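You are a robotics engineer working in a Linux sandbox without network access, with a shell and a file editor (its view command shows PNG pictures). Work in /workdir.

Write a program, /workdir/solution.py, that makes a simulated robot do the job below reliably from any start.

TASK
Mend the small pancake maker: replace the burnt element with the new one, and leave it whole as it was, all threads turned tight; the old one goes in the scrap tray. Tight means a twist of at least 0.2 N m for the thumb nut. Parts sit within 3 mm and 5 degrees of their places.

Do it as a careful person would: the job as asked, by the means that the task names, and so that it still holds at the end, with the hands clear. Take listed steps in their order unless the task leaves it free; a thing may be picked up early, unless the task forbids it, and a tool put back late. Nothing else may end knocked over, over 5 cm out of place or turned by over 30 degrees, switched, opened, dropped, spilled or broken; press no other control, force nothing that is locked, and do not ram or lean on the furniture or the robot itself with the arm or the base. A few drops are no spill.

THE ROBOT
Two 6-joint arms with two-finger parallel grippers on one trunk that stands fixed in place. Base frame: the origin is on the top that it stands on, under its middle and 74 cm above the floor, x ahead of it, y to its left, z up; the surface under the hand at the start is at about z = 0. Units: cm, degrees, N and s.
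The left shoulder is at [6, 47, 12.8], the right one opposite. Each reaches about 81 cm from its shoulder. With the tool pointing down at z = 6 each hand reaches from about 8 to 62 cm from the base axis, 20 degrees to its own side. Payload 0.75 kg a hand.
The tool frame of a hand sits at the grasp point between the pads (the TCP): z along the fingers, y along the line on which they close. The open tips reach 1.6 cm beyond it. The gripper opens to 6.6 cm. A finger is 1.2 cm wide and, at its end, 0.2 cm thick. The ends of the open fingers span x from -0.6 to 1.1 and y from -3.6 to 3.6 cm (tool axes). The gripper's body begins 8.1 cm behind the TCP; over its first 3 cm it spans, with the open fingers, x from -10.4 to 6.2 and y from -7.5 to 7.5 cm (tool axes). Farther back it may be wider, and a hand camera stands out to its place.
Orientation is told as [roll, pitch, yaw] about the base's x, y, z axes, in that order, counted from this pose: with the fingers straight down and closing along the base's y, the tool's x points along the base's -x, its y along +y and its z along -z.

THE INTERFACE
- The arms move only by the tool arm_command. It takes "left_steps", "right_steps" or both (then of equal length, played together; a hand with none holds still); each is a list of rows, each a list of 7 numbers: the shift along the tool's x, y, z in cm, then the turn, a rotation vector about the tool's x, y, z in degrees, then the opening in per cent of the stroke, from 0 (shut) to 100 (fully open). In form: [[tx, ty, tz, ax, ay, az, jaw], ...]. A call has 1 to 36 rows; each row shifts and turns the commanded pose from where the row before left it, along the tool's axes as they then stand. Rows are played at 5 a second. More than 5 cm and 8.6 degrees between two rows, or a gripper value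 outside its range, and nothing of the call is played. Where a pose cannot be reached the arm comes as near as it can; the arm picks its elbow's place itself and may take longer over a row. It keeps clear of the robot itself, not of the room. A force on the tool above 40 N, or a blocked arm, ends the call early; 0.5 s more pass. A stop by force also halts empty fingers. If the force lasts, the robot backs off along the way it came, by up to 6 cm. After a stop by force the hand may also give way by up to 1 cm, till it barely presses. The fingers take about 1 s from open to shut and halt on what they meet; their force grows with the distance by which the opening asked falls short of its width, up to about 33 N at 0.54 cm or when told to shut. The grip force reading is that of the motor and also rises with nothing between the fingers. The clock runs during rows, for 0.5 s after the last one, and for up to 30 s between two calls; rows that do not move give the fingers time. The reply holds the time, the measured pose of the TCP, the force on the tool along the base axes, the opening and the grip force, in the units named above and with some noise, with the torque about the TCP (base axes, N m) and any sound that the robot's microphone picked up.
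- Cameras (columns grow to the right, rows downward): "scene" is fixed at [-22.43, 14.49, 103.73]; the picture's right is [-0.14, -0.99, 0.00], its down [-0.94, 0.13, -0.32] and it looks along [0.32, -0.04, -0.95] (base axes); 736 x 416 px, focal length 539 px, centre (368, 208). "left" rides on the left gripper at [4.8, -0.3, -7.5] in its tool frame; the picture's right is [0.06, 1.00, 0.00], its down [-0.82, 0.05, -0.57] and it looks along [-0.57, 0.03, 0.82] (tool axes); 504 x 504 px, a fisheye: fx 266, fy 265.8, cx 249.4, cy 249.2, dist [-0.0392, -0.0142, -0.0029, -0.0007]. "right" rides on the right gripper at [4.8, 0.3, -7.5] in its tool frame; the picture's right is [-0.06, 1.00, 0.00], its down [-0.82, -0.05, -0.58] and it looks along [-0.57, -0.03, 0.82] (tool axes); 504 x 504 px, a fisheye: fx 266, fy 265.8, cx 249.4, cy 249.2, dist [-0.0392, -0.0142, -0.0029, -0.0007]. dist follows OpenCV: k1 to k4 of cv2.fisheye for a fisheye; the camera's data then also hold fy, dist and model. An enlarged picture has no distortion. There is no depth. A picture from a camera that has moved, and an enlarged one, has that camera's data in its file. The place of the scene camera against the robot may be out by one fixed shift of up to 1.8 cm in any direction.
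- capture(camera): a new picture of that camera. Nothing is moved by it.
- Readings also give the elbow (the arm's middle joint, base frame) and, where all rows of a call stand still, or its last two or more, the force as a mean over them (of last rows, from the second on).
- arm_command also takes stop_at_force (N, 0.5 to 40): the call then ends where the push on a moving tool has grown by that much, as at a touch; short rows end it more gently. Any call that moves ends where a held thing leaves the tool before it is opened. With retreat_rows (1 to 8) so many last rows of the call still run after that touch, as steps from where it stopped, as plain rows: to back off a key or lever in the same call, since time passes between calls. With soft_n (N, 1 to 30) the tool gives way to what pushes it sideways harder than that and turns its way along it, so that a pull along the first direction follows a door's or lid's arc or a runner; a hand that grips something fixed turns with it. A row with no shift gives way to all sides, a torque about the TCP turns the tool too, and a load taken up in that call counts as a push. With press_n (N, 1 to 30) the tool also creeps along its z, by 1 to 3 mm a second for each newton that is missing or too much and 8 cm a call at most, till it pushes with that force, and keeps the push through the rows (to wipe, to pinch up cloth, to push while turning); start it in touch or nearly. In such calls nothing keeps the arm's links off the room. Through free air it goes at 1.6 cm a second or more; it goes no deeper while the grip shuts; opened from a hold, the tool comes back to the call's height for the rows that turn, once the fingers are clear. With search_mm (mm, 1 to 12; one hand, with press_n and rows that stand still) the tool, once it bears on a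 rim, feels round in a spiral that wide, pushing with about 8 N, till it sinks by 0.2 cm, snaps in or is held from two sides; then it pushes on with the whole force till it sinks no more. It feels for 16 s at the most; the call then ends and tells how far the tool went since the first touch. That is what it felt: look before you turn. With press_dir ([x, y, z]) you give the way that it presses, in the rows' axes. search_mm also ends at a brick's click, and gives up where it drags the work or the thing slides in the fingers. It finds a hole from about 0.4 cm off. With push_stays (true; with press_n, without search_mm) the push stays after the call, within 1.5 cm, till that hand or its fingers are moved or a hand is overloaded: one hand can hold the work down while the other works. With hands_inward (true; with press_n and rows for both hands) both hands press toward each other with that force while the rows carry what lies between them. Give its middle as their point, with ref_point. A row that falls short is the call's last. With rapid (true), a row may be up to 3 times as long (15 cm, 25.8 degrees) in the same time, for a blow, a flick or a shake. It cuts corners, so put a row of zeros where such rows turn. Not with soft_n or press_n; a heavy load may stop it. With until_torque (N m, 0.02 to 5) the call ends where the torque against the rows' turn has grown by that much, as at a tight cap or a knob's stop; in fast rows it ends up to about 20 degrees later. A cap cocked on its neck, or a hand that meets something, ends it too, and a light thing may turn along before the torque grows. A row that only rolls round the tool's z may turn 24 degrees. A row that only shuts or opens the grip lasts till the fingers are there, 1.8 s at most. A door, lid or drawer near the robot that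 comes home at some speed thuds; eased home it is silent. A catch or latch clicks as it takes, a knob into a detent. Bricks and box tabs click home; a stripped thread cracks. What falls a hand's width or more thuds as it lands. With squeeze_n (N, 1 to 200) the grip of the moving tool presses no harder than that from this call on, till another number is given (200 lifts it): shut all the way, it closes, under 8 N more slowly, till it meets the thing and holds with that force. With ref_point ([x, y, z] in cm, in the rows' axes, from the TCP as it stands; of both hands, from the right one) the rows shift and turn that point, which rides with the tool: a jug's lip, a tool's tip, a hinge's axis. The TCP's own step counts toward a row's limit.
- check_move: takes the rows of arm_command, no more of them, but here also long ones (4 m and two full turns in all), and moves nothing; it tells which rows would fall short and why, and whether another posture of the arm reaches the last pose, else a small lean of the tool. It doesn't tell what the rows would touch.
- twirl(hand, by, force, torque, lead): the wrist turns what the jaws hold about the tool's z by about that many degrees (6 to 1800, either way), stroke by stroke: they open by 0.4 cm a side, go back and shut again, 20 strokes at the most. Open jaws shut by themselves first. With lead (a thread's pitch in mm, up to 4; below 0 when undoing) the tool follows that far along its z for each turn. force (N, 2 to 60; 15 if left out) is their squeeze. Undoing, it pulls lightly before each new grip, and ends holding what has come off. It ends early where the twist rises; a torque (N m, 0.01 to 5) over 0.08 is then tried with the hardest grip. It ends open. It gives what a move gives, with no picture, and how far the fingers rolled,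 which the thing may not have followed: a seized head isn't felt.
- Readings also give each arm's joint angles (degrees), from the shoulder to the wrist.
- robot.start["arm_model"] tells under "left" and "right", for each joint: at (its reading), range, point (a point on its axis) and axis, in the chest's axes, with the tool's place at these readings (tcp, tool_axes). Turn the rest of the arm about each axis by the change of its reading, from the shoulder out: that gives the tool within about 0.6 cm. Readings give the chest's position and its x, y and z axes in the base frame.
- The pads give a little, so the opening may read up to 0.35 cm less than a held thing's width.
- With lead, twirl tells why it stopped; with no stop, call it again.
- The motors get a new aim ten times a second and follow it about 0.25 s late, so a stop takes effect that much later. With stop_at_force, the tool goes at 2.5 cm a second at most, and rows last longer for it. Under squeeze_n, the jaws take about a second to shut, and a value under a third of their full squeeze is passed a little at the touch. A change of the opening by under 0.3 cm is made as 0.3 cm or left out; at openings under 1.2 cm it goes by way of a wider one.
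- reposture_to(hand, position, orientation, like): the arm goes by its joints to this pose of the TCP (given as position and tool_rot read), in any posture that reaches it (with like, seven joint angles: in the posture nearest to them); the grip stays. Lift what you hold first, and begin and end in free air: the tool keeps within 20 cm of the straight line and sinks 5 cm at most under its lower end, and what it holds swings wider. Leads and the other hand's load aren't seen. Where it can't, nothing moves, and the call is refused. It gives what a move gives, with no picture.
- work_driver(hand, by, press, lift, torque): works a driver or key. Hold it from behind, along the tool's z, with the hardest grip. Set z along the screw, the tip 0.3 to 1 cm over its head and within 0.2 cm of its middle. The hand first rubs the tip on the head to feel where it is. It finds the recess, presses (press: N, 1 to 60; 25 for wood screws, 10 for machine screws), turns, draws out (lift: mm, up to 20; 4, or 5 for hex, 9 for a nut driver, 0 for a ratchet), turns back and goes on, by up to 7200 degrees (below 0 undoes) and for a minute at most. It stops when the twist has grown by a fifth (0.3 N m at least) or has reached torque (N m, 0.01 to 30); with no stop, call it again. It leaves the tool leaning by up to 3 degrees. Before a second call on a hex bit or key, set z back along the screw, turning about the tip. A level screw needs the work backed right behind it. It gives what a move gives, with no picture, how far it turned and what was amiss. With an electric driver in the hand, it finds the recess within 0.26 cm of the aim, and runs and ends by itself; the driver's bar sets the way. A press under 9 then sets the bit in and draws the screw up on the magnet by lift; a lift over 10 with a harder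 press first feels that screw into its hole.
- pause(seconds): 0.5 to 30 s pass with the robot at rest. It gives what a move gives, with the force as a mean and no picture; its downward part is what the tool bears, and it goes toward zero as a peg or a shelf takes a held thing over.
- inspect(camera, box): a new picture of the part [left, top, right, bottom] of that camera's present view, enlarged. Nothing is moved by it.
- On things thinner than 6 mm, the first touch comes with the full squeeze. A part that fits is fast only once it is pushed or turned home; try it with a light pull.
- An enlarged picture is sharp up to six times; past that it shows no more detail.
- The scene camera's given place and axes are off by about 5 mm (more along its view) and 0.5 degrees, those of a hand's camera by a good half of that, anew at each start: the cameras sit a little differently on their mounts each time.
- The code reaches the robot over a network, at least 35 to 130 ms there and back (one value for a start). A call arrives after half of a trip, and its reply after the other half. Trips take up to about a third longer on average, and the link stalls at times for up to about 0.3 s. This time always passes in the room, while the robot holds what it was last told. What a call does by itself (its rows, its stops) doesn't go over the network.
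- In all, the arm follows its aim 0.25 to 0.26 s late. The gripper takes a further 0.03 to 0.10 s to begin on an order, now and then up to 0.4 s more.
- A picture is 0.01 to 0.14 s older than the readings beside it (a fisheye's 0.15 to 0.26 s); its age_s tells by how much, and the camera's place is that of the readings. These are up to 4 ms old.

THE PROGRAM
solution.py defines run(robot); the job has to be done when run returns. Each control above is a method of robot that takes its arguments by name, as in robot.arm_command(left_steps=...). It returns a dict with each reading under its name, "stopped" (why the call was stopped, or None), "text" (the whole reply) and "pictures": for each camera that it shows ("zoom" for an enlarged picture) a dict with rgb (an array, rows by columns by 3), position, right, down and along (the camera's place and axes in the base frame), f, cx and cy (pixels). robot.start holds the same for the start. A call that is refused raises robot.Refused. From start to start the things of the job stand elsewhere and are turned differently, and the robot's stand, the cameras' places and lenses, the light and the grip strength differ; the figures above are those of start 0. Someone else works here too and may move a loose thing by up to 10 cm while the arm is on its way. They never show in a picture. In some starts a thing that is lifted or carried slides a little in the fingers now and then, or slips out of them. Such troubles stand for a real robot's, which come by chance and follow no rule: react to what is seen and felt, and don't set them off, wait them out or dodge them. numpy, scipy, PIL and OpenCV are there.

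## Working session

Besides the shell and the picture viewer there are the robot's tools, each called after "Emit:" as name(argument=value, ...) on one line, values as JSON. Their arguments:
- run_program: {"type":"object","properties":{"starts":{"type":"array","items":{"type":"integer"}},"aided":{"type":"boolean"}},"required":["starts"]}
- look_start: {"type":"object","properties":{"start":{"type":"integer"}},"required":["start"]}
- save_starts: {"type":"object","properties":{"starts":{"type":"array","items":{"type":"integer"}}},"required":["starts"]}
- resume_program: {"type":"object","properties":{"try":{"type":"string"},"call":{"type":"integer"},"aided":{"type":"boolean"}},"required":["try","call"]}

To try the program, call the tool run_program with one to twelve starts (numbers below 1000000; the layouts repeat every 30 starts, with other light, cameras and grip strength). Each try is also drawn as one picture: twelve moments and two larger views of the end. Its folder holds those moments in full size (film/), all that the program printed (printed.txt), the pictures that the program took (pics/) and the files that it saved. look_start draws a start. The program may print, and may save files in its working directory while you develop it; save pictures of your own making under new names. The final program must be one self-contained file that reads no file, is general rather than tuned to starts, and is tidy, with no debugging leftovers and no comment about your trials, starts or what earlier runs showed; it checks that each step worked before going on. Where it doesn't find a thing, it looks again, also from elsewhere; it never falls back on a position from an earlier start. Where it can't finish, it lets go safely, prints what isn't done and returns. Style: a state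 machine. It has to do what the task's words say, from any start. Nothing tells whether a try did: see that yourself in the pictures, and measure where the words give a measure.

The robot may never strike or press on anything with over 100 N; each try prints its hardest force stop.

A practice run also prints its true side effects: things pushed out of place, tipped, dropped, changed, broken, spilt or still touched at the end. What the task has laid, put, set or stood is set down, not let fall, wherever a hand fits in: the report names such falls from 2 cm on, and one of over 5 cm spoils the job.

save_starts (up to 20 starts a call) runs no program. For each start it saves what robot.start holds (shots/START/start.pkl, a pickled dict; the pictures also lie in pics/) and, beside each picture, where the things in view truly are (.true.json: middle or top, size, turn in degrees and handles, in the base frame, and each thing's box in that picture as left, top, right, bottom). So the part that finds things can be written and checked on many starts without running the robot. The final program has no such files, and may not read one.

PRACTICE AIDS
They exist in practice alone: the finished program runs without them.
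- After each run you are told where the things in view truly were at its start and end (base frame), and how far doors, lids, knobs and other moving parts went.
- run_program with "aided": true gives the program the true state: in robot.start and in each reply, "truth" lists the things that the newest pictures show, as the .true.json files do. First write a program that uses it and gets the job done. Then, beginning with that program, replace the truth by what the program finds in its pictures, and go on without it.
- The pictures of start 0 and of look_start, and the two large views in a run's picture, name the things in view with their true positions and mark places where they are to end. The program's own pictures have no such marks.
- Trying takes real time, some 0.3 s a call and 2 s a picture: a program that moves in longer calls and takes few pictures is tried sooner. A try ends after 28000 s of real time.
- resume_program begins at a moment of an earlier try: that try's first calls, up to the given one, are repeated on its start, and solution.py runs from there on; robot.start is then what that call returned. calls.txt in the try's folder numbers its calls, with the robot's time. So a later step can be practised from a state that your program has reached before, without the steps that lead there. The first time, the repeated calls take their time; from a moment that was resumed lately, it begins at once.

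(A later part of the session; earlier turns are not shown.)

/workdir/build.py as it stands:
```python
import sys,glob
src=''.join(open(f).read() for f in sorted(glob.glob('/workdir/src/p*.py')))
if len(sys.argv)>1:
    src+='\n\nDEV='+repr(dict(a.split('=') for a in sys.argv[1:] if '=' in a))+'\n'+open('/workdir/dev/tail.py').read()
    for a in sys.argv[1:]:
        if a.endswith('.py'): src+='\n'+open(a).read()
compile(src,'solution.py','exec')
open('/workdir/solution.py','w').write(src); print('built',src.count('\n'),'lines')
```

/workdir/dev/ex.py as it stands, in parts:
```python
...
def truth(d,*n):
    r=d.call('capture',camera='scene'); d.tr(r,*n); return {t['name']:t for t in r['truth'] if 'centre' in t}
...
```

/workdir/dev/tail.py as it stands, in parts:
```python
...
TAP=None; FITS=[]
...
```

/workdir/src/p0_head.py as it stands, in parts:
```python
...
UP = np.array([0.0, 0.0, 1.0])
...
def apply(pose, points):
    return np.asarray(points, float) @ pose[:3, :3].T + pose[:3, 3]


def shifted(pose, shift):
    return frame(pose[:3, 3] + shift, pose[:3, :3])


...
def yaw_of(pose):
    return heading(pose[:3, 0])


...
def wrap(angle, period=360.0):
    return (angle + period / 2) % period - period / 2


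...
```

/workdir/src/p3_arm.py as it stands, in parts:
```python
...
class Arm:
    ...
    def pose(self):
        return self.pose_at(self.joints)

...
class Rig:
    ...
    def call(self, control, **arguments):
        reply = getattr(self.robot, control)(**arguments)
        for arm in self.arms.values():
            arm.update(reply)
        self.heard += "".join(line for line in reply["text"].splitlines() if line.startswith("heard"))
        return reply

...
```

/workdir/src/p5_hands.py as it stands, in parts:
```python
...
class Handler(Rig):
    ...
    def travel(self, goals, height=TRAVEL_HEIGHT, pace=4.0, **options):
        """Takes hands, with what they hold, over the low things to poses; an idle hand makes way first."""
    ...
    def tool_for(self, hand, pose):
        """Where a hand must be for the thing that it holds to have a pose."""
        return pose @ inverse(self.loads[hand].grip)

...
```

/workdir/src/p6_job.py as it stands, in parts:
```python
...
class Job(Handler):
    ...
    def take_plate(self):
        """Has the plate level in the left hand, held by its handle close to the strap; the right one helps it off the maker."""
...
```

Emit:
resume_program(try="024_start18", call=173, aided=true)

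```text
start 18: the program ran to its end; ended at 381 s after 52 calls; force stops 0; side effects: pm plate is still touched; picture: runs/031_start18/film.png
truly, at the start (base frame, cm): well plate middle [27.0, 11.0, 4.2], turned -90.0 degrees; new element middle [6.7, -22.5, 1.5], turned -59.0 degrees; thumb nut middle [27.0, 21.4, 6.0], turned -90.0 degrees; thumb nut middle [27.0, 0.6, 6.0], turned -90.0 degrees; scrap tray top [37.0, -16.5, 0.4], turned -90.0 degrees; leaflet middle [51.8, 19.7, 13.3], turned -84.0 degrees; scrap tray middle [37.0, -16.5, 1.8], turned -90.0 degrees; card insert middle [20.0, -16.0, 1.4], turned -90.0 degrees; small pancake maker middle [26.8, 11.0, 2.9], turned -90.0 degrees
truly, at the end (base frame, cm): well plate middle [13.5, 25.6, 6.1], turned -151.0 degrees; new element middle [26.7, 10.9, 2.9], turned -91.0 degrees; thumb nut middle [31.1, 35.0, 1.1], turned -163.0 degrees; thumb nut middle [32.9, -1.1, 1.1], turned 176.0 degrees; burnt element middle [37.2, -16.7, 1.9], turned 90.0 degrees; scrap tray top [37.0, -16.5, 0.4], turned -90.0 degrees; card insert middle [20.0, -16.0, 1.4], turned -90.0 degrees; small pancake maker middle [26.7, 10.9, 2.9], turned -90.0 degrees; scrap tray middle [37.0, -16.5, 1.8], turned -90.0 degrees; leaflet middle [51.8, 19.7, 13.3], turned -84.0 degrees
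resumed /workdir/runs/024_start18/ck_173_put_plate_on.pkl
== put_plate_on at call 173 t 290
   (175) fit PLATE: [ 12.66  25.2   -3.06  -1.14  -0.5  -60.6 ] mid [12.67 25.29  1.42] share 0.94 n 113
   (182) fit PLATE: [ 12.69  25.24  -3.01  -1.07  -0.38 -60.33] mid [12.71 25.32  1.47] share 0.86 n 64
grip [ 2.55 14.39  5.59 -0.05  8.09 -0.68]
      TRUE well plate [12.9, 25.2, 4.0] yaw -149.0 tilt 1 
      TRUE small pancake maker [26.7, 10.9, 2.9] yaw -90.0 tilt 0 
   (185) fit PLATE_HELD: [ 12.82  25.37  -0.49   0.51  -0.46 -59.75] mid [26.22 30.88  3.88] share 0.99 n 74
      TRUE well plate [13.0, 25.3, 8.3] yaw -149.0 tilt 2 
start t 307.7 SAG -1.0 tilt 2 dyaw 0.8 open 2.39 33.5 [ 0.19 -0.66 -0.04]
pause t 316.4 SAG -1.2 tilt 2 dyaw 0.8 open 2.39 32.7 [ 0.19 -0.62  0.  ]
pause t 325.1 SAG 11.5 tilt 12 dyaw -1.2 open 2.7 32.7 [ 0.16 -0.6  -0.03]
pause t 333.8 SAG 11.7 tilt 12 dyaw -1.2 open 2.7 32.6 [ 0.19 -0.6   0.01]
pause t 342.4 SAG 11.5 tilt 12 dyaw -1.2 open 2.7 32.7 [ 0.19 -0.6  -0.03]
down 0.4 t 344.5 SAG 11.0 tilt 11 dyaw -1.4 open 2.67 33.5 [ 0.2  -0.27 -0.02]
up t 346.8 SAG 10.8 tilt 12 dyaw -0.9 open 2.67 33.3 [ 0.04 -0.62 -0.01]
down 0.4 t 348.8 SAG 11.1 tilt 12 dyaw -1.1 open 2.67 32.9 [ 0.25 -0.51 -0.01]
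up t 350.9 SAG 10.9 tilt 12 dyaw -0.3 open 2.67 32.9 [ 0.21 -0.67 -0.01]
down 1.5 t 352.6 SAG 10.9 tilt 12 dyaw -1.1 open 2.67 32.9 [ 0.19 -0.49  0.02]
up t 354.2 SAG 10.7 tilt 12 dyaw -1.1 open 2.67 32.7 [ 0.15 -0.64 -0.01]
down 1.5 t 355.9 SAG 11.1 tilt 12 dyaw -0.3 open 2.67 32.8 [ 0.27 -0.51  0.03]
up t 357.6 SAG 11.1 tilt 12 dyaw -1.1 open 2.67 32.9 [ 0.12 -0.65 -0.01]
down 2.5 t 359.1 SAG 10.9 tilt 12 dyaw -0.4 open 2.67 32.5 [ 0.22 -0.45 -0.02]
up t 360.5 SAG 11.1 tilt 12 dyaw -1.1 open 2.67 33.1 [ 0.17 -0.68 -0.02]
down 2.5 t 362.0 SAG 11.0 tilt 11 dyaw -1.2 open 2.67 33.0 [ 0.3  -0.5  -0.02]
up t 363.5 SAG 10.9 tilt 12 dyaw -0.3 open 2.67 33.3 [ 0.14 -0.67 -0.01]
pause t 372.2 SAG 9.6 tilt 11 dyaw -1.1 open 2.64 33.0 [ 0.11 -0.61  0.02]
pause t 380.9 SAG 9.7 tilt 11 dyaw -1.1 open 2.64 33.1 [ 0.16 -0.58 -0.02]
END call 225 t 380.9 real 150
```

```bash
cd /workdir && cat > /tmp/t.py <<'EOF'
def dev_take_plate_off(self):
    arm=self.arms['left']; self.plate.pose=self.maker
    self.take_plate()
    g0=self.plate.grip
    def rep(k):
        TAP.capture(camera='scene'); t=TAP.truth['well plate'][0]; P=arm.pose@g0; mid=apply(P,(0,0,4.2)); dz=t['centre'][2]-mid[2]
        print('REP',k,'t',TAP.t,'SAG',round(-np.degrees(dz/14.4),1),'tilt',t['tilt'],'dyaw',round(wrap(t['yaw']+90-yaw_of(P)),1),'open',arm.opening,TAP.last['left_grip_force'],'z',t['centre'][2])
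    rep('start')
    self.travel({"left": self.tool_for("left", shifted(self.plate_place, 10 * UP))}, self.arms["left"].pose[2, 3], 2.5, rest=2)
    rep('there')
    for i in range(8): self.call('pause',seconds=8); rep('pause')
EOF
python3 build.py draw=0 /tmp/t.py
```

```text
built 1610 lines
```

Emit:
run_program(starts=[0,2,3,5,7,11,14,25], aided=true)

```text
start 0: the program ran to its end; ended at 255 s after 125 calls; force stops 0; side effects: pm plate is still touched; picture: runs/032_start0/film.png
truly, at the start (base frame, cm): well plate middle [27.0, 11.0, 4.2], turned -90.0 degrees; new element middle [0.6, -13.9, 1.5], turned -58.0 degrees; thumb nut middle [27.0, 21.4, 6.0], turned -90.0 degrees; thumb nut middle [27.0, 0.6, 6.0], turned -90.0 degrees; scrap tray top [37.0, -16.5, 0.4], turned -90.0 degrees; leaflet middle [51.4, 27.4, 13.3], turned -91.0 degrees; small pancake maker middle [26.8, 11.0, 2.9], turned -90.0 degrees; card insert middle [20.0, -16.0, 1.4], turned -90.0 degrees; scrap tray middle [37.0, -16.5, 1.8], turned -90.0 degrees
truly, at the end (base frame, cm): well plate middle [12.5, 24.3, 11.0], turned -135.0 degrees; new element middle [0.6, -13.9, 1.5], turned -58.0 degrees; thumb nut middle [30.3, 30.6, 1.1], turned 17.0 degrees; thumb nut middle [33.0, -1.0, 1.1], turned 17.0 degrees; burnt element middle [26.5, 11.0, 2.9], turned -91.0 degrees; scrap tray top [37.0, -16.5, 0.4], turned -90.0 degrees; card insert middle [20.0, -16.0, 1.4], turned -90.0 degrees; small pancake maker middle [26.5, 11.0, 2.9], turned -91.0 degrees; scrap tray middle [37.0, -16.5, 1.8], turned -90.0 degrees; leaflet middle [51.4, 27.4, 13.3], turned -91.0 degrees
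ol changed by as much as was asked; the  
== park_nuts at call 55 t 116
== undo_nuts at call 56 t 118
   (58) fit MAKER: [26.76 10.89 -0.03  0.17 -0.09 -1.06] mid [26.75 10.88  4.45] share 0.78 n 242
   (58) fit NUT: [26.96 21.27  5.5   0.15 -0.05 -1.06] mid [26.96 21.27  6.9 ] share 0.97 n 62
   (59) fit MAKER: [26.63 10.77  0.07  0.23 -0.08 -1.13] mid [26.63 10.75  4.55] share 0.71 n 232
   (59) fit NUT: [26.42  0.37  5.53  0.2  -0.04 -1.13] mid [26.42  0.37  6.93] share 0.98 n 63
== park_nuts at call 71 t 143
   (73) fit NUT: [ 27.01  21.17   6.61   1.99   0.96 100.8 ] mid [27.06 21.16  8.01] share 0.94 n 32
   (74) fit NUT: [ 26.77   0.35   6.55   0.88  -0.23 100.83] mid [26.78  0.33  7.95] share 0.94 n 32
== take_plate_off at call 78 t 153
   (80) fit PLATE: [26.73 10.83 -0.04  0.4  -1.57 -1.03] mid [26.61 10.8   4.44] share 0.89 n 93
   (81) fit PLATE: [26.81 10.92 -0.21  0.75 -1.3  -0.9 ] mid [26.7  10.86  4.27] share 0.86 n 93
   (91) fit PLATE: [26.72 10.81 -0.21  0.78 -1.31 -0.8 ] mid [26.61 10.75  4.27] share 0.93 n 83
grip [ 2.49 14.41  5.68 -0.3   7.76  1.03]
      TRUE well plate [26.4, 10.9, 6.9] yaw -91.0 tilt 1 
      TRUE small pancake maker [26.5, 11.0, 2.9] yaw -91.0 tilt 0 
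      TRUE well plate [26.4, 11.0, 6.8] yaw -91.0 tilt 2 
      TRUE small pancake maker [26.5, 11.0, 2.9] yaw -91.0 tilt 0 
   (97) fit PLATE_HELD: [26.42 10.98  2.18  2.1  -1.09 -0.8 ] mid [28.53 25.19  6.94] share 0.98 n 95
      TRUE well plate [26.3, 11.4, 6.7] yaw -91.0 tilt 5 
   (100) fit PLATE_HELD: [26.31 11.67  2.32  5.9  -1.24 -1.72] mid [28.62 25.5   8.02] share 1.00 n 89
      TRUE well plate [26.3, 11.9, 7.1] yaw -92.0 tilt 4 
   (103) fit PLATE_HELD: [26.2  12.17  2.67  4.74  0.38 -2.17] mid [28.76 26.09  8.03] share 0.93 n 81
      TRUE well plate [26.1, 12.3, 8.2] yaw -92.0 tilt 1 
REP start t 180.0 SAG -0.7 tilt 1 dyaw 0.2 open 2.62 33.3 z 8.2
REP there t 185.7 SAG -0.2 tilt 1 dyaw 0.5 open 2.62 32.7 z 10.9
REP pause t 194.4 SAG -0.7 tilt 1 dyaw 0.5 open 2.62 33.1 z 11.0
REP pause t 203.1 SAG -0.6 tilt 1 dyaw 0.4 open 2.62 32.8 z 11.0
REP pause t 211.8 SAG -0.6 tilt 1 dyaw 0.4 open 2.62 33.0 z 11.0
REP pause t 220.5 SAG -0.5 tilt 2 dyaw 0.4 open 2.62 32.6 z 11.0
REP pause t 229.2 SAG -0.5 tilt 2 dyaw 0.4 open 2.62 33.3 z 11.0
REP pause t 237.9 SAG -0.4 tilt 2 dyaw 0.4 open 2.62 33.0 z 11.0
REP pause t 246.6 SAG -0.3 tilt 2 dyaw 0.4 open 2.62 33.0 z 11.0
REP pause t 255.3 SAG -0.3 tilt 2 dyaw 0.3 open 2.62 32.9 z 11.0
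END call 125 t 255.3 real 511

start 2: the program ran to its end; ended at 258 s after 129 calls; force stops 0; side effects: pm plate is still touched; picture: runs/032_start2/film.png
truly, at the start (base frame, cm): well plate middle [32.0, 6.0, 4.2], turned -90.0 degrees; new element middle [4.3, -21.6, 1.5], turned 81.0 degrees; thumb nut middle [32.0, 16.4, 6.0], turned -90.0 degrees; thumb nut middle [32.0, -4.4, 6.0], turned -90.0 degrees; scrap tray top [42.0, -21.5, 0.4], turned -90.0 degrees; small pancake maker middle [31.8, 6.0, 2.9], turned -90.0 degrees; scrap tray middle [42.0, -21.5, 1.8], turned -90.0 degrees; leaflet middle [53.8, 17.6, 13.3], turned -92.0 degrees; card insert middle [12.6, -17.8, 1.4], turned -96.0 degrees
truly, at the end (base frame, cm): well plate middle [17.2, 19.5, 11.2], turned -106.0 degrees; new element middle [4.3, -21.6, 1.5], turned 81.0 degrees; thumb nut middle [28.4, 25.4, 1.1], turned 166.0 degrees; thumb nut middle [25.8, -5.4, 1.1], turned 23.0 degrees; burnt element middle [31.4, 6.0, 2.9], turned -91.0 degrees; scrap tray top [42.0, -21.5, 0.4], turned -90.0 degrees; card insert middle [12.6, -17.8, 1.4], turned -96.0 degrees; scrap tray middle [42.0, -21.5, 1.8], turned -90.0 degrees; small pancake maker middle [31.4, 6.0, 2.9], turned -91.0 degrees; leaflet middle [53.8, 17.6, 13.3], turned -92.0 degrees
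 6.31] share 0.97 n 62
   [51 108.3] arm_command 5 {'stop_at_force': 8} r:[31.61, -4.54, 8.46] F[0.2, -1.5, -3.2] M[0.07, -0.01, -0.01] o2.3 stopped in row 5 (right hand): the force on the tool changed by as much as was asked; the  
== park_nuts at call 53 t 111
   (56) fit NUT: [ 31.75  16.78   6.12   0.09   0.32 109.7 ] mid [31.76 16.79  7.52] share 0.84 n 32
== undo_nuts at call 61 t 125
   (64) fit MAKER: [31.43  6.27  0.01  0.12 -0.18 -0.74] mid [31.42  6.26  4.49] share 0.71 n 193
   (64) fit NUT: [31.3  -4.07  5.49  0.13 -0.14 -0.74] mid [31.3  -4.07  6.89] share 0.95 n 61
== park_nuts at call 75 t 148
   (78) fit NUT: [ 31.44  -3.98   6.8    0.7    0.27 109.37] mid [31.46 -3.99  8.2 ] share 0.97 n 33
== take_plate_off at call 82 t 159
   (84) fit PLATE: [31.49  6.26 -0.06 -0.1  -0.64 -0.59] mid [31.44  6.26  4.42] share 0.87 n 95
   (85) fit PLATE: [31.42  6.29 -0.09  1.08 -0.87 -0.65] mid [31.35  6.21  4.39] share 0.94 n 96
   (95) fit PLATE: [31.36  6.32 -0.05  1.07 -0.85 -0.6 ] mid [31.3   6.24  4.42] share 0.97 n 71
grip [ 2.53 14.38  5.74  0.06  7.98  0.14]
      TRUE well plate [31.4, 5.9, 6.8] yaw -91.0 tilt 0 
      TRUE small pancake maker [31.4, 6.0, 2.9] yaw -91.0 tilt 0 
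      TRUE well plate [31.3, 5.9, 6.2] yaw -91.0 tilt 3 
      TRUE small pancake maker [31.4, 6.0, 2.9] yaw -91.0 tilt 0 
   (101) fit PLATE_HELD: [30.99  6.57  1.83  3.74 -0.87 -0.71] mid [33.09 20.64  6.99] share 0.99 n 76
      TRUE well plate [31.4, 6.4, 6.6] yaw -91.0 tilt 5 
   (104) fit PLATE_HELD: [30.9   7.27  2.22  6.32  0.31 -0.79] mid [33.13 21.09  7.97] share 1.00 n 90
      TRUE well plate [31.4, 7.1, 7.3] yaw -91.0 tilt 2 
   (107) fit PLATE_HELD: [30.93  7.61  3.04  3.09 -0.15 -0.91] mid [33.14 21.73  8.02] share 1.00 n 89
      TRUE well plate [31.3, 7.3, 8.2] yaw -91.0 tilt 1 
REP start t 184.2 SAG -0.5 tilt 1 dyaw 0.2 open 2.6 32.7 z 8.2
REP there t 189.7 SAG -0.7 tilt 2 dyaw -0.8 open 2.62 32.9 z 11.2
REP pause t 198.3 SAG -0.5 tilt 2 dyaw -0.8 open 2.62 33.3 z 11.1
REP pause t 206.9 SAG -0.5 tilt 2 dyaw -0.8 open 2.62 33.2 z 11.1
REP pause t 215.5 SAG -0.4 tilt 2 dyaw -0.8 open 2.62 33.1 z 11.1
REP pause t 224.1 SAG -0.4 tilt 2 dyaw -0.8 open 2.62 32.9 z 11.1
REP pause t 232.7 SAG -0.7 tilt 2 dyaw -0.9 open 2.62 32.9 z 11.2
REP pause t 241.2 SAG -0.7 tilt 2 dyaw -0.9 open 2.62 32.8 z 11.2
REP pause t 249.8 SAG -0.8 tilt 2 dyaw -0.9 open 2.62 32.9 z 11.2
REP pause t 258.4 SAG -0.7 tilt 2 dyaw -0.9 open 2.62 32.9 z 11.2
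END call 129 t 258.4 real 483

start 3: the program ran to its end; ended at 217 s after 99 calls; force stops 0; side effects: pm plate is still touched; picture: runs/032_start3/film.png
truly, at the start (base frame, cm): well plate middle [32.0, -4.0, 4.2], turned -90.0 degrees; new element middle [11.1, -28.5, 1.5], turned 171.0 degrees; thumb nut middle [32.0, 6.4, 6.0], turned -90.0 degrees; thumb nut middle [32.0, -14.4, 6.0], turned -90.0 degrees; scrap tray top [42.0, -31.5, 0.4], turned -90.0 degrees; small pancake maker middle [31.8, -4.0, 2.9], turned -90.0 degrees; scrap tray middle [42.0, -31.5, 1.8], turned -90.0 degrees; card insert middle [13.1, -19.1, 1.4], turned -61.0 degrees; leaflet middle [58.5, 12.5, 13.3], turned -100.0 degrees
truly, at the end (base frame, cm): well plate middle [16.6, 10.6, 8.3], turned -107.0 degrees; new element middle [11.1, -28.5, 1.5], turned 171.0 degrees; thumb nut middle [35.2, 15.0, 1.1], turned 172.0 degrees; thumb nut middle [26.2, -14.7, 1.1], turned -167.0 degrees; burnt element middle [31.6, -4.0, 2.9], turned -90.0 degrees; scrap tray top [42.0, -31.5, 0.4], turned -90.0 degrees; card insert middle [13.1, -19.1, 1.4], turned -61.0 degrees; scrap tray middle [42.0, -31.5, 1.8], turned -90.0 degrees; small pancake maker middle [31.6, -4.0, 2.9], turned -90.0 degrees; leaflet middle [58.5, 12.5, 13.3], turned -100.0 degrees
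4 1.5  1.34 1.35 1.71 1.37 1.38 1.38] passing [  43.25  -32.15   -0.96   34.33    0.03 -176.61]
nut place [35.5 14.5  0.   0.   0.   0. ] 1.9046051058839988
nut place [ 26.  -15.5   0.    0.    0.    0. ] 1.2038425557697394
== undo_nuts at call 16 t 14
   (18) fit MAKER: [31.88 -4.64 -0.02 -0.14 -0.    0.1 ] mid [31.88 -4.63  4.46] share 0.88 n 231
   (18) fit NUT: [31.86  5.78  4.86 -0.12  0.04  0.1 ] mid [31.86  5.78  6.26] share 0.98 n 62
   (19) fit MAKER: [31.82 -4.79  0.05 -0.21 -0.05 -0.08] mid [31.82 -4.77  4.53] share 0.87 n 257
   (19) fit NUT: [ 31.79 -15.16   4.99  -0.22   0.01  -0.08] mid [ 31.79 -15.15   6.39] share 0.98 n 62
== park_nuts at call 51 t 110
   (53) fit NUT: [ 31.95   5.76   5.33   0.47  -0.08 114.48] mid [31.96  5.76  6.73] share 0.88 n 37
   (54) fit NUT: [ 31.81 -15.13   7.2    0.63  -0.04 114.58] mid [ 31.82 -15.13   8.6 ] share 0.89 n 32
== take_plate_off at call 58 t 122
   (60) fit PLATE: [31.8  -4.95 -0.86 -3.63  0.12 -0.91] mid [31.81 -4.67  3.61] share 0.98 n 79
   (61) fit PLATE: [32.01 -4.52 -0.26  0.88 -0.29 -0.5 ] mid [31.99 -4.59  4.22] share 0.88 n 111
   (68) fit PLATE: [31.84 -4.5  -0.28  0.87 -0.3  -0.38] mid [31.82 -4.57  4.2 ] share 0.98 n 79
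grip [ 2.5  14.38  5.63  0.02  7.57  0.19]
      TRUE well plate [31.6, -3.9, 6.9] yaw -90.0 tilt 1 
      TRUE small pancake maker [31.6, -4.0, 2.9] yaw -90.0 tilt 0 
      TRUE well plate [31.6, -3.9, 6.5] yaw -90.0 tilt 2 
      TRUE small pancake maker [31.6, -4.0, 2.9] yaw -90.0 tilt 0 
   (74) fit PLATE_HELD: [31.76 -4.38  1.98  2.   -1.83 -0.25] mid [33.68  9.85  6.74] share 0.97 n 75
      TRUE well plate [31.8, -3.4, 7.8] yaw -90.0 tilt 1 
   (77) fit PLATE_HELD: [31.75 -4.03  3.27  0.83  0.36 -0.21] mid [33.83 10.3   7.67] share 0.96 n 74
      TRUE well plate [31.6, -3.5, 8.4] yaw -90.0 tilt 2 
REP start t 142.4 SAG -1.3 tilt 2 dyaw 0.2 open 2.36 32.6 z 8.4
REP there t 148.0 SAG -0.4 tilt 2 dyaw 0.1 open 2.36 33.3 z 11.4
REP pause t 156.7 SAG -0.1 tilt 2 dyaw 0.1 open 2.36 32.9 z 11.3
REP pause t 165.3 SAG 0.0 tilt 2 dyaw 0.2 open 2.36 32.8 z 11.3
REP pause t 174.0 SAG -0.3 tilt 2 dyaw 0.2 open 2.36 33.1 z 11.4
REP pause t 182.7 SAG 12.6 tilt 13 dyaw -1.7 open 2.7 32.6 z 8.2
REP pause t 191.3 SAG 12.4 tilt 13 dyaw -1.7 open 2.7 33.1 z 8.3
REP pause t 199.9 SAG 12.5 tilt 13 dyaw -1.7 open 2.7 33.4 z 8.3
REP pause t 208.7 SAG 12.5 tilt 13 dyaw -1.7 open 2.7 32.3 z 8.3
REP pause t 217.3 SAG 12.6 tilt 13 dyaw -1.7 open 2.7 33.2 z 8.3
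END call 99 t 217.3 real 399

start 5: the program ran to its end; ended at 227 s after 105 calls; force stops 0; side effects: pm plate is still touched; picture: runs/032_start5/film.png
truly, at the start (base frame, cm): well plate middle [27.0, 6.0, 4.2], turned -90.0 degrees; new element middle [12.2, -23.4, 2.1], turned -73.0 degrees; thumb nut middle [27.0, 16.4, 6.0], turned -90.0 degrees; thumb nut middle [27.0, -4.4, 6.0], turned -90.0 degrees; scrap tray top [37.0, -21.5, 0.4], turned -90.0 degrees; leaflet middle [51.9, 10.7, 13.3], turned -83.0 degrees; scrap tray middle [37.0, -21.5, 1.8], turned -90.0 degrees; small pancake maker middle [26.8, 6.0, 2.9], turned -90.0 degrees; card insert middle [12.4, -23.4, 1.4], turned -73.0 degrees
truly, at the end (base frame, cm): well plate middle [12.7, 19.4, 11.0], turned -150.0 degrees; new element middle [12.2, -23.4, 2.1], turned -73.0 degrees; thumb nut middle [29.6, 30.1, 1.1], turned 172.0 degrees; thumb nut middle [21.2, -5.3, 1.1], turned -165.0 degrees; burnt element middle [26.6, 5.9, 2.9], turned -91.0 degrees; scrap tray top [37.0, -21.5, 0.4], turned -90.0 degrees; card insert middle [12.4, -23.4, 1.4], turned -73.0 degrees; small pancake maker middle [26.6, 5.9, 2.9], turned -91.0 degrees; scrap tray middle [37.0, -21.5, 1.8], turned -90.0 degrees; leaflet middle [51.9, 10.7, 13.3], turned -83.0 degrees
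0.  0.  0.] 5.379977150325114
nut place [21.  -5.5  0.   0.   0.   0. ] 1.189218799111362
== undo_nuts at call 16 t 14
   (18) fit MAKER: [26.96  5.82  0.01  0.01  0.24 -0.12] mid [26.98  5.81  4.49] share 0.92 n 235
   (18) fit NUT: [27.01 16.22  4.91  0.08  0.29 -0.12] mid [27.01 16.22  6.31] share 0.95 n 61
   (19) fit MAKER: [26.84  5.84  0.03  0.3   0.18 -0.13] mid [26.86  5.82  4.51] share 0.81 n 248
   (19) fit NUT: [26.83 -4.58  4.88  0.27  0.23 -0.13] mid [26.84 -4.59  6.28] share 0.97 n 62
== park_nuts at call 51 t 112
   (53) fit NUT: [ 26.95  16.11   5.55   1.21   1.01 105.69] mid [26.99 16.11  6.95] share 0.79 n 34
   (54) fit NUT: [ 27.18  -4.74   7.1   -0.52   0.21 106.43] mid [27.17 -4.73  8.5 ] share 0.89 n 31
== take_plate_off at call 58 t 124
   (60) fit PLATE: [26.96  5.86 -0.02  0.9  -0.26 -1.29] mid [26.94  5.79  4.46] share 0.91 n 101
   (61) fit PLATE: [27.14  6.02 -0.56  2.25 -1.94 -1.13] mid [26.99  5.85  3.91] share 0.93 n 75
   (71) fit PLATE: [27.05  5.99 -0.57  2.17 -1.87 -0.62] mid [26.9   5.82  3.91] share 0.89 n 59
grip [ 2.54 14.37  5.7   0.14  7.57 -0.38]
      TRUE well plate [26.4, 6.1, 6.7] yaw -91.0 tilt 1 
      TRUE small pancake maker [26.6, 5.9, 2.9] yaw -91.0 tilt 0 
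      TRUE well plate [26.4, 6.2, 6.1] yaw -91.0 tilt 3 
      TRUE small pancake maker [26.6, 5.9, 2.9] yaw -91.0 tilt 0 
   (77) fit PLATE_HELD: [26.53  6.27  1.65  3.69 -1.04 -1.06] mid [28.71 20.33  6.81] share 0.97 n 73
      TRUE well plate [26.4, 6.7, 6.6] yaw -91.0 tilt 5 
   (80) fit PLATE_HELD: [26.34  7.06  2.1   6.3   0.62 -1.67] mid [28.8  20.84  7.82] share 0.98 n 88
      TRUE well plate [26.3, 7.4, 7.0] yaw -92.0 tilt 4 
   (83) fit PLATE_HELD: [26.33  7.56  2.64  4.81 -1.18 -2.23] mid [28.78 21.47  8.07] share 0.93 n 81
      TRUE well plate [26.3, 7.7, 8.1] yaw -92.0 tilt 1 
REP start t 151.5 SAG -0.0 tilt 1 dyaw 0.5 open 2.65 32.9 z 8.1
REP there t 157.4 SAG 0.9 tilt 1 dyaw 0.2 open 2.65 33.1 z 10.8
REP pause t 166.1 SAG 1.0 tilt 2 dyaw 0.2 open 2.65 33.0 z 10.9
REP pause t 174.9 SAG 1.1 tilt 2 dyaw 0.2 open 2.65 32.8 z 11.0
REP pause t 183.6 SAG 0.9 tilt 2 dyaw 0.3 open 2.65 32.7 z 11.1
REP pause t 192.3 SAG 1.1 tilt 2 dyaw 0.3 open 2.65 33.2 z 11.1
REP pause t 201.1 SAG 1.1 tilt 2 dyaw 0.4 open 2.65 32.5 z 11.1
REP pause t 209.8 SAG 1.2 tilt 2 dyaw 0.4 open 2.65 32.9 z 11.1
REP pause t 218.6 SAG 1.3 tilt 3 dyaw 0.4 open 2.65 33.4 z 11.1
REP pause t 227.3 SAG 1.7 tilt 3 dyaw 0.4 open 2.65 32.7 z 11.0
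END call 105 t 227.3 real 443

start 7: the program ran to its end; ended at 220 s after 128 calls; force stops 0; side effects: pm plate is still touched; picture: runs/032_start7/film.png
truly, at the start (base frame, cm): well plate middle [17.0, 6.0, 4.2], turned -90.0 degrees; new element middle [4.4, -23.1, 2.1], turned -105.0 degrees; thumb nut middle [17.0, 16.4, 6.0], turned -90.0 degrees; thumb nut middle [17.0, -4.4, 6.0], turned -90.0 degrees; scrap tray top [27.0, -21.5, 0.4], turned -90.0 degrees; leaflet middle [42.9, 18.4, 13.3], turned -103.0 degrees; scrap tray middle [27.0, -21.5, 1.8], turned -90.0 degrees; small pancake maker middle [16.8, 6.0, 2.9], turned -90.0 degrees; card insert middle [4.6, -23.2, 1.4], turned -105.0 degrees
truly, at the end (base frame, cm): well plate middle [10.7, 14.8, 3.7], turned -104.0 degrees; new element middle [4.4, -23.1, 2.1], turned -105.0 degrees; thumb nut middle [22.4, 23.4, 1.1], turned -159.0 degrees; thumb nut middle [22.9, -5.8, 1.1], turned -171.0 degrees; burnt element middle [16.7, 6.1, 2.9], turned -89.0 degrees; scrap tray top [27.0, -21.5, 0.4], turned -90.0 degrees; scrap tray middle [27.0, -21.5, 1.8], turned -90.0 degrees; small pancake maker middle [16.8, 6.1, 2.9], turned -89.0 degrees; card insert middle [4.6, -23.2, 1.4], turned -105.0 degrees; leaflet middle [42.9, 18.4, 13.3], turned -103.0 degrees
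pen 2.38 32.7 z 8.5
   [93 165.1] arm_command 16 {} l:[16.66, 26.0, 11.85] F[-1.3, 2.0, -1.0] M[-0.1, -0.05, 0.01] o0.0 stopped in row 11 (left hand): the held thing left the tool; the commanded pose is now the 
take_plate_off: a move was stopped: stopped in row 11 (left hand): the held thing left the tool; the commanded pose is now the measured one
== take_plate_off at call 95 t 167
   (97) fit PLATE: [16.86  5.22 -0.64  2.75 -0.81  1.1 ] mid [16.8   5.01  3.84] share 0.43 n 40 BAD
   (97) fit PLATE: [16.99  4.66 -1.52 -3.32 -0.61  0.13] mid [16.95  4.92  2.95] share 0.45 n 45 BAD
   (97) search PLATE: none
   (100) search PLATE: [ 63.37 -11.74  -1.56  -2.2   -0.02  -5.29] mid [ 63.38 -11.57   2.91] share 0.75 n 169
take_plate_off: the plate is not where it was
== take_plate_off at call 102 t 179
   (104) fit PLATE: [16.98  5.03 -0.39  1.79 -0.62 -0.36] mid [16.93  4.89  4.09] share 0.25 n 34 BAD
   (104) fit PLATE: [16.9   4.49 -1.48 -3.41  0.96 -0.49] mid [16.97  4.76  2.99] share 0.41 n 49 BAD
   (104) search PLATE: none
   (107) search PLATE: [ 64.41 -11.84  -2.14  -4.3    0.34  -8.94] mid [ 64.47 -11.51   2.33] share 0.80 n 180
take_plate_off: the plate is not where it was
== take_plate_off at call 109 t 190
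   (111) fit PLATE: [16.95  5.18 -0.59  3.65 -0.98  0.61] mid [16.88  4.9   3.88] share 0.38 n 44 BAD
   (111) fit PLATE: [16.98  4.55 -1.38 -3.2  -0.11 -0.28] mid [16.98  4.8   3.09] share 0.42 n 49 BAD
   (111) search PLATE: none
   (114) search PLATE: [ 64.32 -21.31  -1.86  12.73  19.91  95.84] mid [ 65.86 -20.87   2.33] share 0.81 n 205
take_plate_off: the plate is not where it was
== take_plate_off at call 116 t 201
   (118) fit PLATE: [17.05  4.85  0.21  1.91 -1.17 -1.15] mid [16.96  4.7   4.69] share 0.29 n 37 BAD
   (118) fit PLATE: [16.96  4.36 -1.23 -4.26  0.09 -0.65] mid [16.97  4.69  3.23] share 0.45 n 53 BAD
   (118) search PLATE: none
   (121) search PLATE: [ 64.81 -21.5   -1.77  11.72  19.88  95.42] mid [ 66.3  -21.02   2.43] share 0.83 n 204
take_plate_off: the plate is not where it was
== take_plate_off at call 123 t 212
   (125) fit PLATE: [17.01  4.98 -0.52  1.79 -0.85 -0.05] mid [16.94  4.84  3.95] share 0.39 n 44 BAD
   (125) fit PLATE: [16.94  4.39 -1.22 -4.38  0.53 -0.48] mid [16.99  4.73  3.25] share 0.45 n 51 BAD
   (125) search PLATE: none
   (128) search PLATE: [ 64.54  -7.77   0.3   -1.08   3.13 -34.45] mid [64.8  -7.76  4.77] share 0.67 n 201
take_plate_off: the plate is not where it was
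END call 128 t 220.2 real 432

start 11: the program ran to its end; ended at 266 s after 129 calls; force stops 0; side effects: pm plate is still touched; picture: runs/032_start11/film.png
truly, at the start (base frame, cm): well plate middle [17.0, 11.0, 4.2], turned -90.0 degrees; new element middle [4.9, -22.9, 1.3], turned -23.0 degrees; thumb nut middle [17.0, 21.4, 6.0], turned -90.0 degrees; thumb nut middle [17.0, 0.6, 6.0], turned -90.0 degrees; scrap tray top [27.0, -16.5, 0.4], turned -90.0 degrees; leaflet middle [44.9, 24.8, 13.3], turned -92.0 degrees; scrap tray middle [27.0, -16.5, 1.8], turned -90.0 degrees; small pancake maker middle [16.8, 11.0, 2.9], turned -90.0 degrees; card insert middle [9.5, -14.5, 1.4], turned -85.0 degrees
truly, at the end (base frame, cm): well plate middle [3.2, 25.7, 11.1], turned -150.0 degrees; new element middle [4.9, -22.9, 1.3], turned -23.0 degrees; thumb nut middle [22.6, 23.3, 1.1], turned -167.0 degrees; thumb nut middle [22.3, -0.1, 1.1], turned -3.0 degrees; burnt element middle [16.6, 10.9, 2.9], turned -90.0 degrees; scrap tray top [27.0, -16.5, 0.4], turned -90.0 degrees; scrap tray middle [27.0, -16.5, 1.8], turned -90.0 degrees; card insert middle [9.5, -14.5, 1.4], turned -85.0 degrees; small pancake maker middle [16.6, 10.9, 2.9], turned -90.0 degrees; leaflet middle [44.9, 24.8, 13.3], turned -92.0 degrees
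mid [16.96  0.26  6.31] share 0.97 n 61
   [55 114.9] arm_command 5 {'stop_at_force': 8} r:[16.42, 0.7, 7.31] F[-0.4, 1.8, 2.3] M[-0.18, 0.0, 0.04] o2.42 stopped in row 2 (right hand): the force on the tool changed by as much as was asked; the  
== park_nuts at call 57 t 117
   (60) fit NUT: [17.53 20.94  5.92  0.45  0.51 86.12] mid [17.55 20.94  7.32] share 0.89 n 33
== undo_nuts at call 65 t 132
   (68) fit MAKER: [17.01 10.52 -0.01  0.41 -0.02 -1.72] mid [17.01 10.49  4.47] share 0.64 n 162
   (68) fit NUT: [16.69  0.12  5.41  0.42  0.02 -1.72] mid [16.69  0.11  6.81] share 0.92 n 59
== park_nuts at call 77 t 154
   (80) fit NUT: [16.8   0.09  7.   -0.85 -0.73 84.95] mid [16.78  0.1   8.4 ] share 0.86 n 31
== take_plate_off at call 84 t 165
   (86) fit PLATE: [17.07 10.46 -0.56 -1.78  0.75 -1.74] mid [17.13 10.6   3.92] share 0.93 n 65
   (87) fit PLATE: [17.11 10.76 -0.23  0.83  0.53 -1.36] mid [17.15 10.7   4.25] share 0.85 n 89
   (95) fit PLATE: [17.04 10.85 -0.23  0.95  0.58 -1.26] mid [17.09 10.78  4.25] share 0.96 n 89
grip [ 2.5  14.39  5.82 -0.13  7.48  0.2 ]
      TRUE well plate [16.4, 11.2, 7.0] yaw -90.0 tilt 0 
      TRUE small pancake maker [16.6, 10.9, 2.9] yaw -90.0 tilt 0 
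      TRUE well plate [16.4, 11.2, 6.3] yaw -91.0 tilt 3 
      TRUE small pancake maker [16.6, 10.9, 2.9] yaw -90.0 tilt 0 
   (101) fit PLATE_HELD: [16.63 11.33  1.75  4.47 -0.39 -1.45] mid [18.96 25.31  7.08] share 0.97 n 78
      TRUE well plate [16.4, 11.7, 6.7] yaw -91.0 tilt 5 
   (104) fit PLATE_HELD: [16.7  11.83  2.49  5.18 -1.05 -1.84] mid [19.06 25.72  8.01] share 0.98 n 88
      TRUE well plate [16.5, 12.1, 7.5] yaw -91.0 tilt 2 
   (107) fit PLATE_HELD: [16.7  12.11  3.08  3.21  0.74 -1.4 ] mid [19.11 26.2   8.05] share 0.91 n 80
      TRUE well plate [16.3, 12.4, 8.3] yaw -91.0 tilt 1 
REP start t 189.7 SAG -0.7 tilt 1 dyaw 0.8 open 2.61 33.0 z 8.3
REP there t 196.6 SAG -0.7 tilt 1 dyaw 0.5 open 2.61 33.5 z 11.0
REP pause t 205.3 SAG -0.6 tilt 1 dyaw 0.5 open 2.61 32.3 z 11.0
REP pause t 214.0 SAG -0.8 tilt 1 dyaw 0.5 open 2.61 33.2 z 11.1
REP pause t 222.7 SAG -0.8 tilt 1 dyaw 0.5 open 2.61 33.1 z 11.1
REP pause t 231.4 SAG -0.7 tilt 1 dyaw 0.5 open 2.61 32.9 z 11.1
REP pause t 240.2 SAG -0.7 tilt 1 dyaw 0.5 open 2.61 33.0 z 11.1
REP pause t 248.8 SAG -0.7 tilt 1 dyaw 0.5 open 2.61 32.7 z 11.1
REP pause t 257.6 SAG -0.6 tilt 2 dyaw 0.5 open 2.61 33.4 z 11.1
REP pause t 266.3 SAG -0.6 tilt 2 dyaw 0.5 open 2.61 33.3 z 11.1
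END call 129 t 266.3 real 475

start 14: the program ran to its end; ended at 260 s after 122 calls; force stops 0; side effects: pm plate is still touched; picture: runs/032_start14/film.png
truly, at the start (base frame, cm): well plate middle [27.0, 11.0, 4.2], turned -90.0 degrees; new element middle [12.3, -22.8, 1.6], turned -134.0 degrees; thumb nut middle [27.0, 21.4, 6.0], turned -90.0 degrees; thumb nut middle [27.0, 0.6, 6.0], turned -90.0 degrees; scrap tray top [37.0, -16.5, 0.4], turned -90.0 degrees; scrap tray middle [37.0, -16.5, 1.8], turned -90.0 degrees; small pancake maker middle [26.8, 11.0, 2.9], turned -90.0 degrees; card insert middle [18.1, -15.1, 1.4], turned -118.0 degrees; leaflet middle [50.1, 23.8, 13.3], turned -84.0 degrees
truly, at the end (base frame, cm): well plate middle [12.6, 24.8, 7.6], turned -137.0 degrees; new element middle [12.3, -22.8, 1.6], turned -134.0 degrees; thumb nut middle [29.6, 30.2, 1.1], turned -167.0 degrees; thumb nut middle [33.1, 0.0, 1.1], turned -13.0 degrees; burnt element middle [26.3, 10.7, 2.9], turned -90.0 degrees; scrap tray top [37.0, -16.5, 0.4], turned -90.0 degrees; card insert middle [18.1, -15.1, 1.4], turned -118.0 degrees; small pancake maker middle [26.3, 10.7, 2.9], turned -90.0 degrees; scrap tray middle [37.0, -16.5, 1.8], turned -90.0 degrees; leaflet middle [50.1, 23.8, 13.3], turned -84.0 degrees
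0.04 -0.61] mid [26.81  0.55  6.32] share 0.98 n 61
   [51 110.6] arm_command 5 {'stop_at_force': 8} r:[26.53, 1.02, 8.1] F[0.5, 0.7, -0.4] M[0.0, -0.12, -0.02] o2.48 stopped in row 3 (right hand): the force on the tool changed by as much as was asked; the  
== park_nuts at call 53 t 113
   (56) fit NUT: [26.6  21.74  6.17 -0.15 -0.28 98.88] mid [26.6  21.74  7.57] share 0.24 n 12 BAD
   (56) fit NUT: [27.14 21.44  6.76  1.78 -2.58 98.86] mid [27.13 21.37  8.16] share 0.72 n 26
== undo_nuts at call 61 t 128
   (64) fit MAKER: [26.73 10.59  0.06 -0.5  -0.09 -1.99] mid [26.73 10.63  4.54] share 0.54 n 138 BAD
   (64) fit MAKER: [26.75 10.57  0.02 -0.65 -0.09 -2.05] mid [26.74 10.62  4.5 ] share 0.55 n 140 BAD
   (64) search MAKER: [26.75 10.56  0.02 -0.67 -0.08 -2.06] mid [26.74 10.62  4.5 ] share 0.55 n 141
   (64) fit NUT: [26.36  0.22  5.64 -0.63 -0.05 -2.06] mid [26.36  0.24  7.04] share 0.98 n 62
== park_nuts at call 74 t 151
   (77) fit NUT: [26.19  0.34  6.33  1.56  0.57 97.67] mid [26.23  0.32  7.73] share 0.97 n 34
== take_plate_off at call 81 t 162
   (83) fit PLATE: [26.77 10.7  -0.14  0.42 -1.5  -1.05] mid [26.65 10.67  4.33] share 0.93 n 90
   (84) fit PLATE: [26.69 10.71  0.03  0.3  -0.76 -1.11] mid [26.63 10.68  4.51] share 0.90 n 99
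   (94) fit PLATE: [26.61 10.65  0.09  0.37 -0.73 -0.82] mid [26.55 10.62  4.57] share 0.94 n 89
grip [ 2.5  14.39  5.77 -0.38  7.63 -0.03]
      TRUE well plate [26.1, 10.7, 6.9] yaw -90.0 tilt 1 
      TRUE small pancake maker [26.3, 10.7, 2.9] yaw -90.0 tilt 0 
      TRUE well plate [26.2, 10.9, 6.9] yaw -91.0 tilt 1 
      TRUE small pancake maker [26.3, 10.7, 2.9] yaw -90.0 tilt 0 
   (100) fit PLATE_HELD: [26.3  10.86  2.54  0.77 -1.   -1.05] mid [28.49 25.16  6.97] share 0.97 n 94
      TRUE well plate [26.2, 11.1, 7.9] yaw -91.0 tilt 1 
REP start t 185.1 SAG -0.6 tilt 1 dyaw 0.1 open 2.36 33.1 z 7.9
REP there t 191.0 SAG -0.8 tilt 1 dyaw 0.6 open 2.36 32.9 z 11.0
REP pause t 199.6 SAG -0.4 tilt 1 dyaw 0.6 open 2.36 33.1 z 10.9
REP pause t 208.2 SAG -0.4 tilt 1 dyaw 0.6 open 2.36 32.8 z 10.9
REP pause t 216.8 SAG -0.3 tilt 1 dyaw 0.6 open 2.36 33.0 z 10.9
REP pause t 225.4 SAG -0.2 tilt 1 dyaw 0.6 open 2.36 33.0 z 10.9
REP pause t 234.0 SAG -0.1 tilt 1 dyaw 0.6 open 2.38 32.8 z 10.9
REP pause t 242.6 SAG 12.9 tilt 14 dyaw -1.3 open 2.74 32.9 z 7.6
REP pause t 251.2 SAG 13.0 tilt 14 dyaw -1.4 open 2.74 33.3 z 7.6
REP pause t 259.8 SAG 13.0 tilt 14 dyaw -1.4 open 2.74 33.0 z 7.6
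END call 122 t 259.8 real 515

start 25: the program ran to its end; ended at 255 s after 129 calls; force stops 0; side effects: pm plate is still touched; picture: runs/032_start25/film.png
truly, at the start (base frame, cm): well plate middle [22.0, 6.0, 4.2], turned -90.0 degrees; new element middle [2.8, -15.2, 2.1], turned -98.0 degrees; thumb nut middle [22.0, 16.4, 6.0], turned -90.0 degrees; thumb nut middle [22.0, -4.4, 6.0], turned -90.0 degrees; scrap tray top [32.0, -21.5, 0.4], turned -90.0 degrees; leaflet middle [46.5, 10.8, 13.3], turned -88.0 degrees; small pancake maker middle [21.8, 6.0, 2.9], turned -90.0 degrees; scrap tray middle [32.0, -21.5, 1.8], turned -90.0 degrees; card insert middle [3.0, -15.2, 1.4], turned -98.0 degrees
truly, at the end (base frame, cm): well plate middle [9.1, 22.9, 10.9], turned -135.0 degrees; new element middle [2.8, -15.2, 2.1], turned -98.0 degrees; thumb nut middle [24.0, 25.7, 1.1], turned -154.0 degrees; thumb nut middle [16.7, -5.3, 1.1], turned -103.0 degrees; burnt element middle [21.3, 6.1, 2.9], turned -90.0 degrees; scrap tray top [32.0, -21.5, 0.4], turned -90.0 degrees; scrap tray middle [32.0, -21.5, 1.8], turned -90.0 degrees; card insert middle [3.0, -15.2, 1.4], turned -98.0 degrees; small pancake maker middle [21.3, 6.1, 2.9], turned -90.0 degrees; leaflet middle [46.5, 10.8, 13.3], turned -88.0 degrees
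 r:[21.53, -4.7, 8.2] F[-0.2, -0.1, -0.2] M[-0.07, 0.08, -0.05] o2.46 stopped in row 3 (right hand): the force on the tool changed by as much as was asked; the  
== park_nuts at call 55 t 110
   (58) fit NUT: [23.05 16.77  5.39  1.1  -1.94 98.4 ] mid [23.04 16.72  6.79] share 0.24 n 11 BAD
   (58) fit NUT: [22.76 16.35  5.82  2.21  0.41 98.43] mid [22.8  16.32  7.22] share 0.91 n 31
== undo_nuts at call 63 t 125
   (66) fit MAKER: [22.17  5.79  0.01 -0.02 -0.18 -0.87] mid [22.16  5.79  4.49] share 0.69 n 195
   (66) fit NUT: [22.   -4.59  5.51  0.02 -0.15 -0.87] mid [21.99 -4.59  6.91] share 1.00 n 63
== park_nuts at call 75 t 145
   (78) fit NUT: [22.21 -4.6   6.88  0.26 -0.32 97.13] mid [22.21 -4.6   8.28] share 0.83 n 29
== take_plate_off at call 82 t 156
   (84) fit PLATE: [22.31  5.93 -0.02  0.33 -1.54 -0.92] mid [22.18  5.9   4.46] share 0.81 n 78
   (85) fit PLATE: [22.25  5.95 -0.08  0.12 -1.61 -0.79] mid [22.13  5.95  4.4 ] share 0.90 n 100
   (95) fit PLATE: [22.13  5.85 -0.04  0.21 -1.61 -0.96] mid [22.    5.83  4.44] share 0.94 n 87
grip [ 2.52 14.38  5.63  0.13  7.98  0.09]
      TRUE well plate [21.0, 6.2, 6.9] yaw -91.0 tilt 0 
      TRUE small pancake maker [21.3, 6.1, 2.9] yaw -90.0 tilt 0 
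      TRUE well plate [21.1, 6.3, 6.7] yaw -91.0 tilt 1 
      TRUE small pancake maker [21.3, 6.1, 2.9] yaw -90.0 tilt 0 
   (101) fit PLATE_HELD: [21.71  6.2   2.25  1.43 -1.53 -0.89] mid [23.81 20.46  6.87] share 0.96 n 92
      TRUE well plate [21.0, 6.6, 6.6] yaw -91.0 tilt 5 
   (104) fit PLATE_HELD: [21.5   6.91  2.06  6.16 -0.41 -1.39] mid [23.8  20.72  7.79] share 0.99 n 107
      TRUE well plate [20.9, 7.1, 7.0] yaw -92.0 tilt 4 
   (107) fit PLATE_HELD: [21.47  7.22  2.75  4.27 -1.65 -2.72] mid [24.01 21.15  8.07] share 0.95 n 84
      TRUE well plate [21.0, 7.5, 7.8] yaw -92.0 tilt 1 
REP start t 181.1 SAG 0.4 tilt 1 dyaw 0.6 open 2.61 33.1 z 7.8
REP there t 186.4 SAG 0.6 tilt 0 dyaw 0.6 open 2.61 33.2 z 10.9
REP pause t 195.0 SAG 0.9 tilt 0 dyaw 0.6 open 2.61 33.1 z 10.8
REP pause t 203.6 SAG 0.9 tilt 1 dyaw 0.6 open 2.61 33.1 z 10.8
REP pause t 212.1 SAG 0.9 tilt 1 dyaw 0.6 open 2.61 32.7 z 10.8
REP pause t 220.7 SAG 0.8 tilt 1 dyaw 0.6 open 2.61 32.8 z 10.8
REP pause t 229.3 SAG 0.9 tilt 1 dyaw 0.6 open 2.61 32.9 z 10.8
REP pause t 237.9 SAG 0.9 tilt 1 dyaw 0.6 open 2.61 32.7 z 10.8
REP pause t 246.5 SAG 0.6 tilt 1 dyaw 0.6 open 2.61 32.6 z 10.9
REP pause t 255.1 SAG 0.7 tilt 1 dyaw 0.6 open 2.61 32.9 z 10.9
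END call 129 t 255.1 real 456
```

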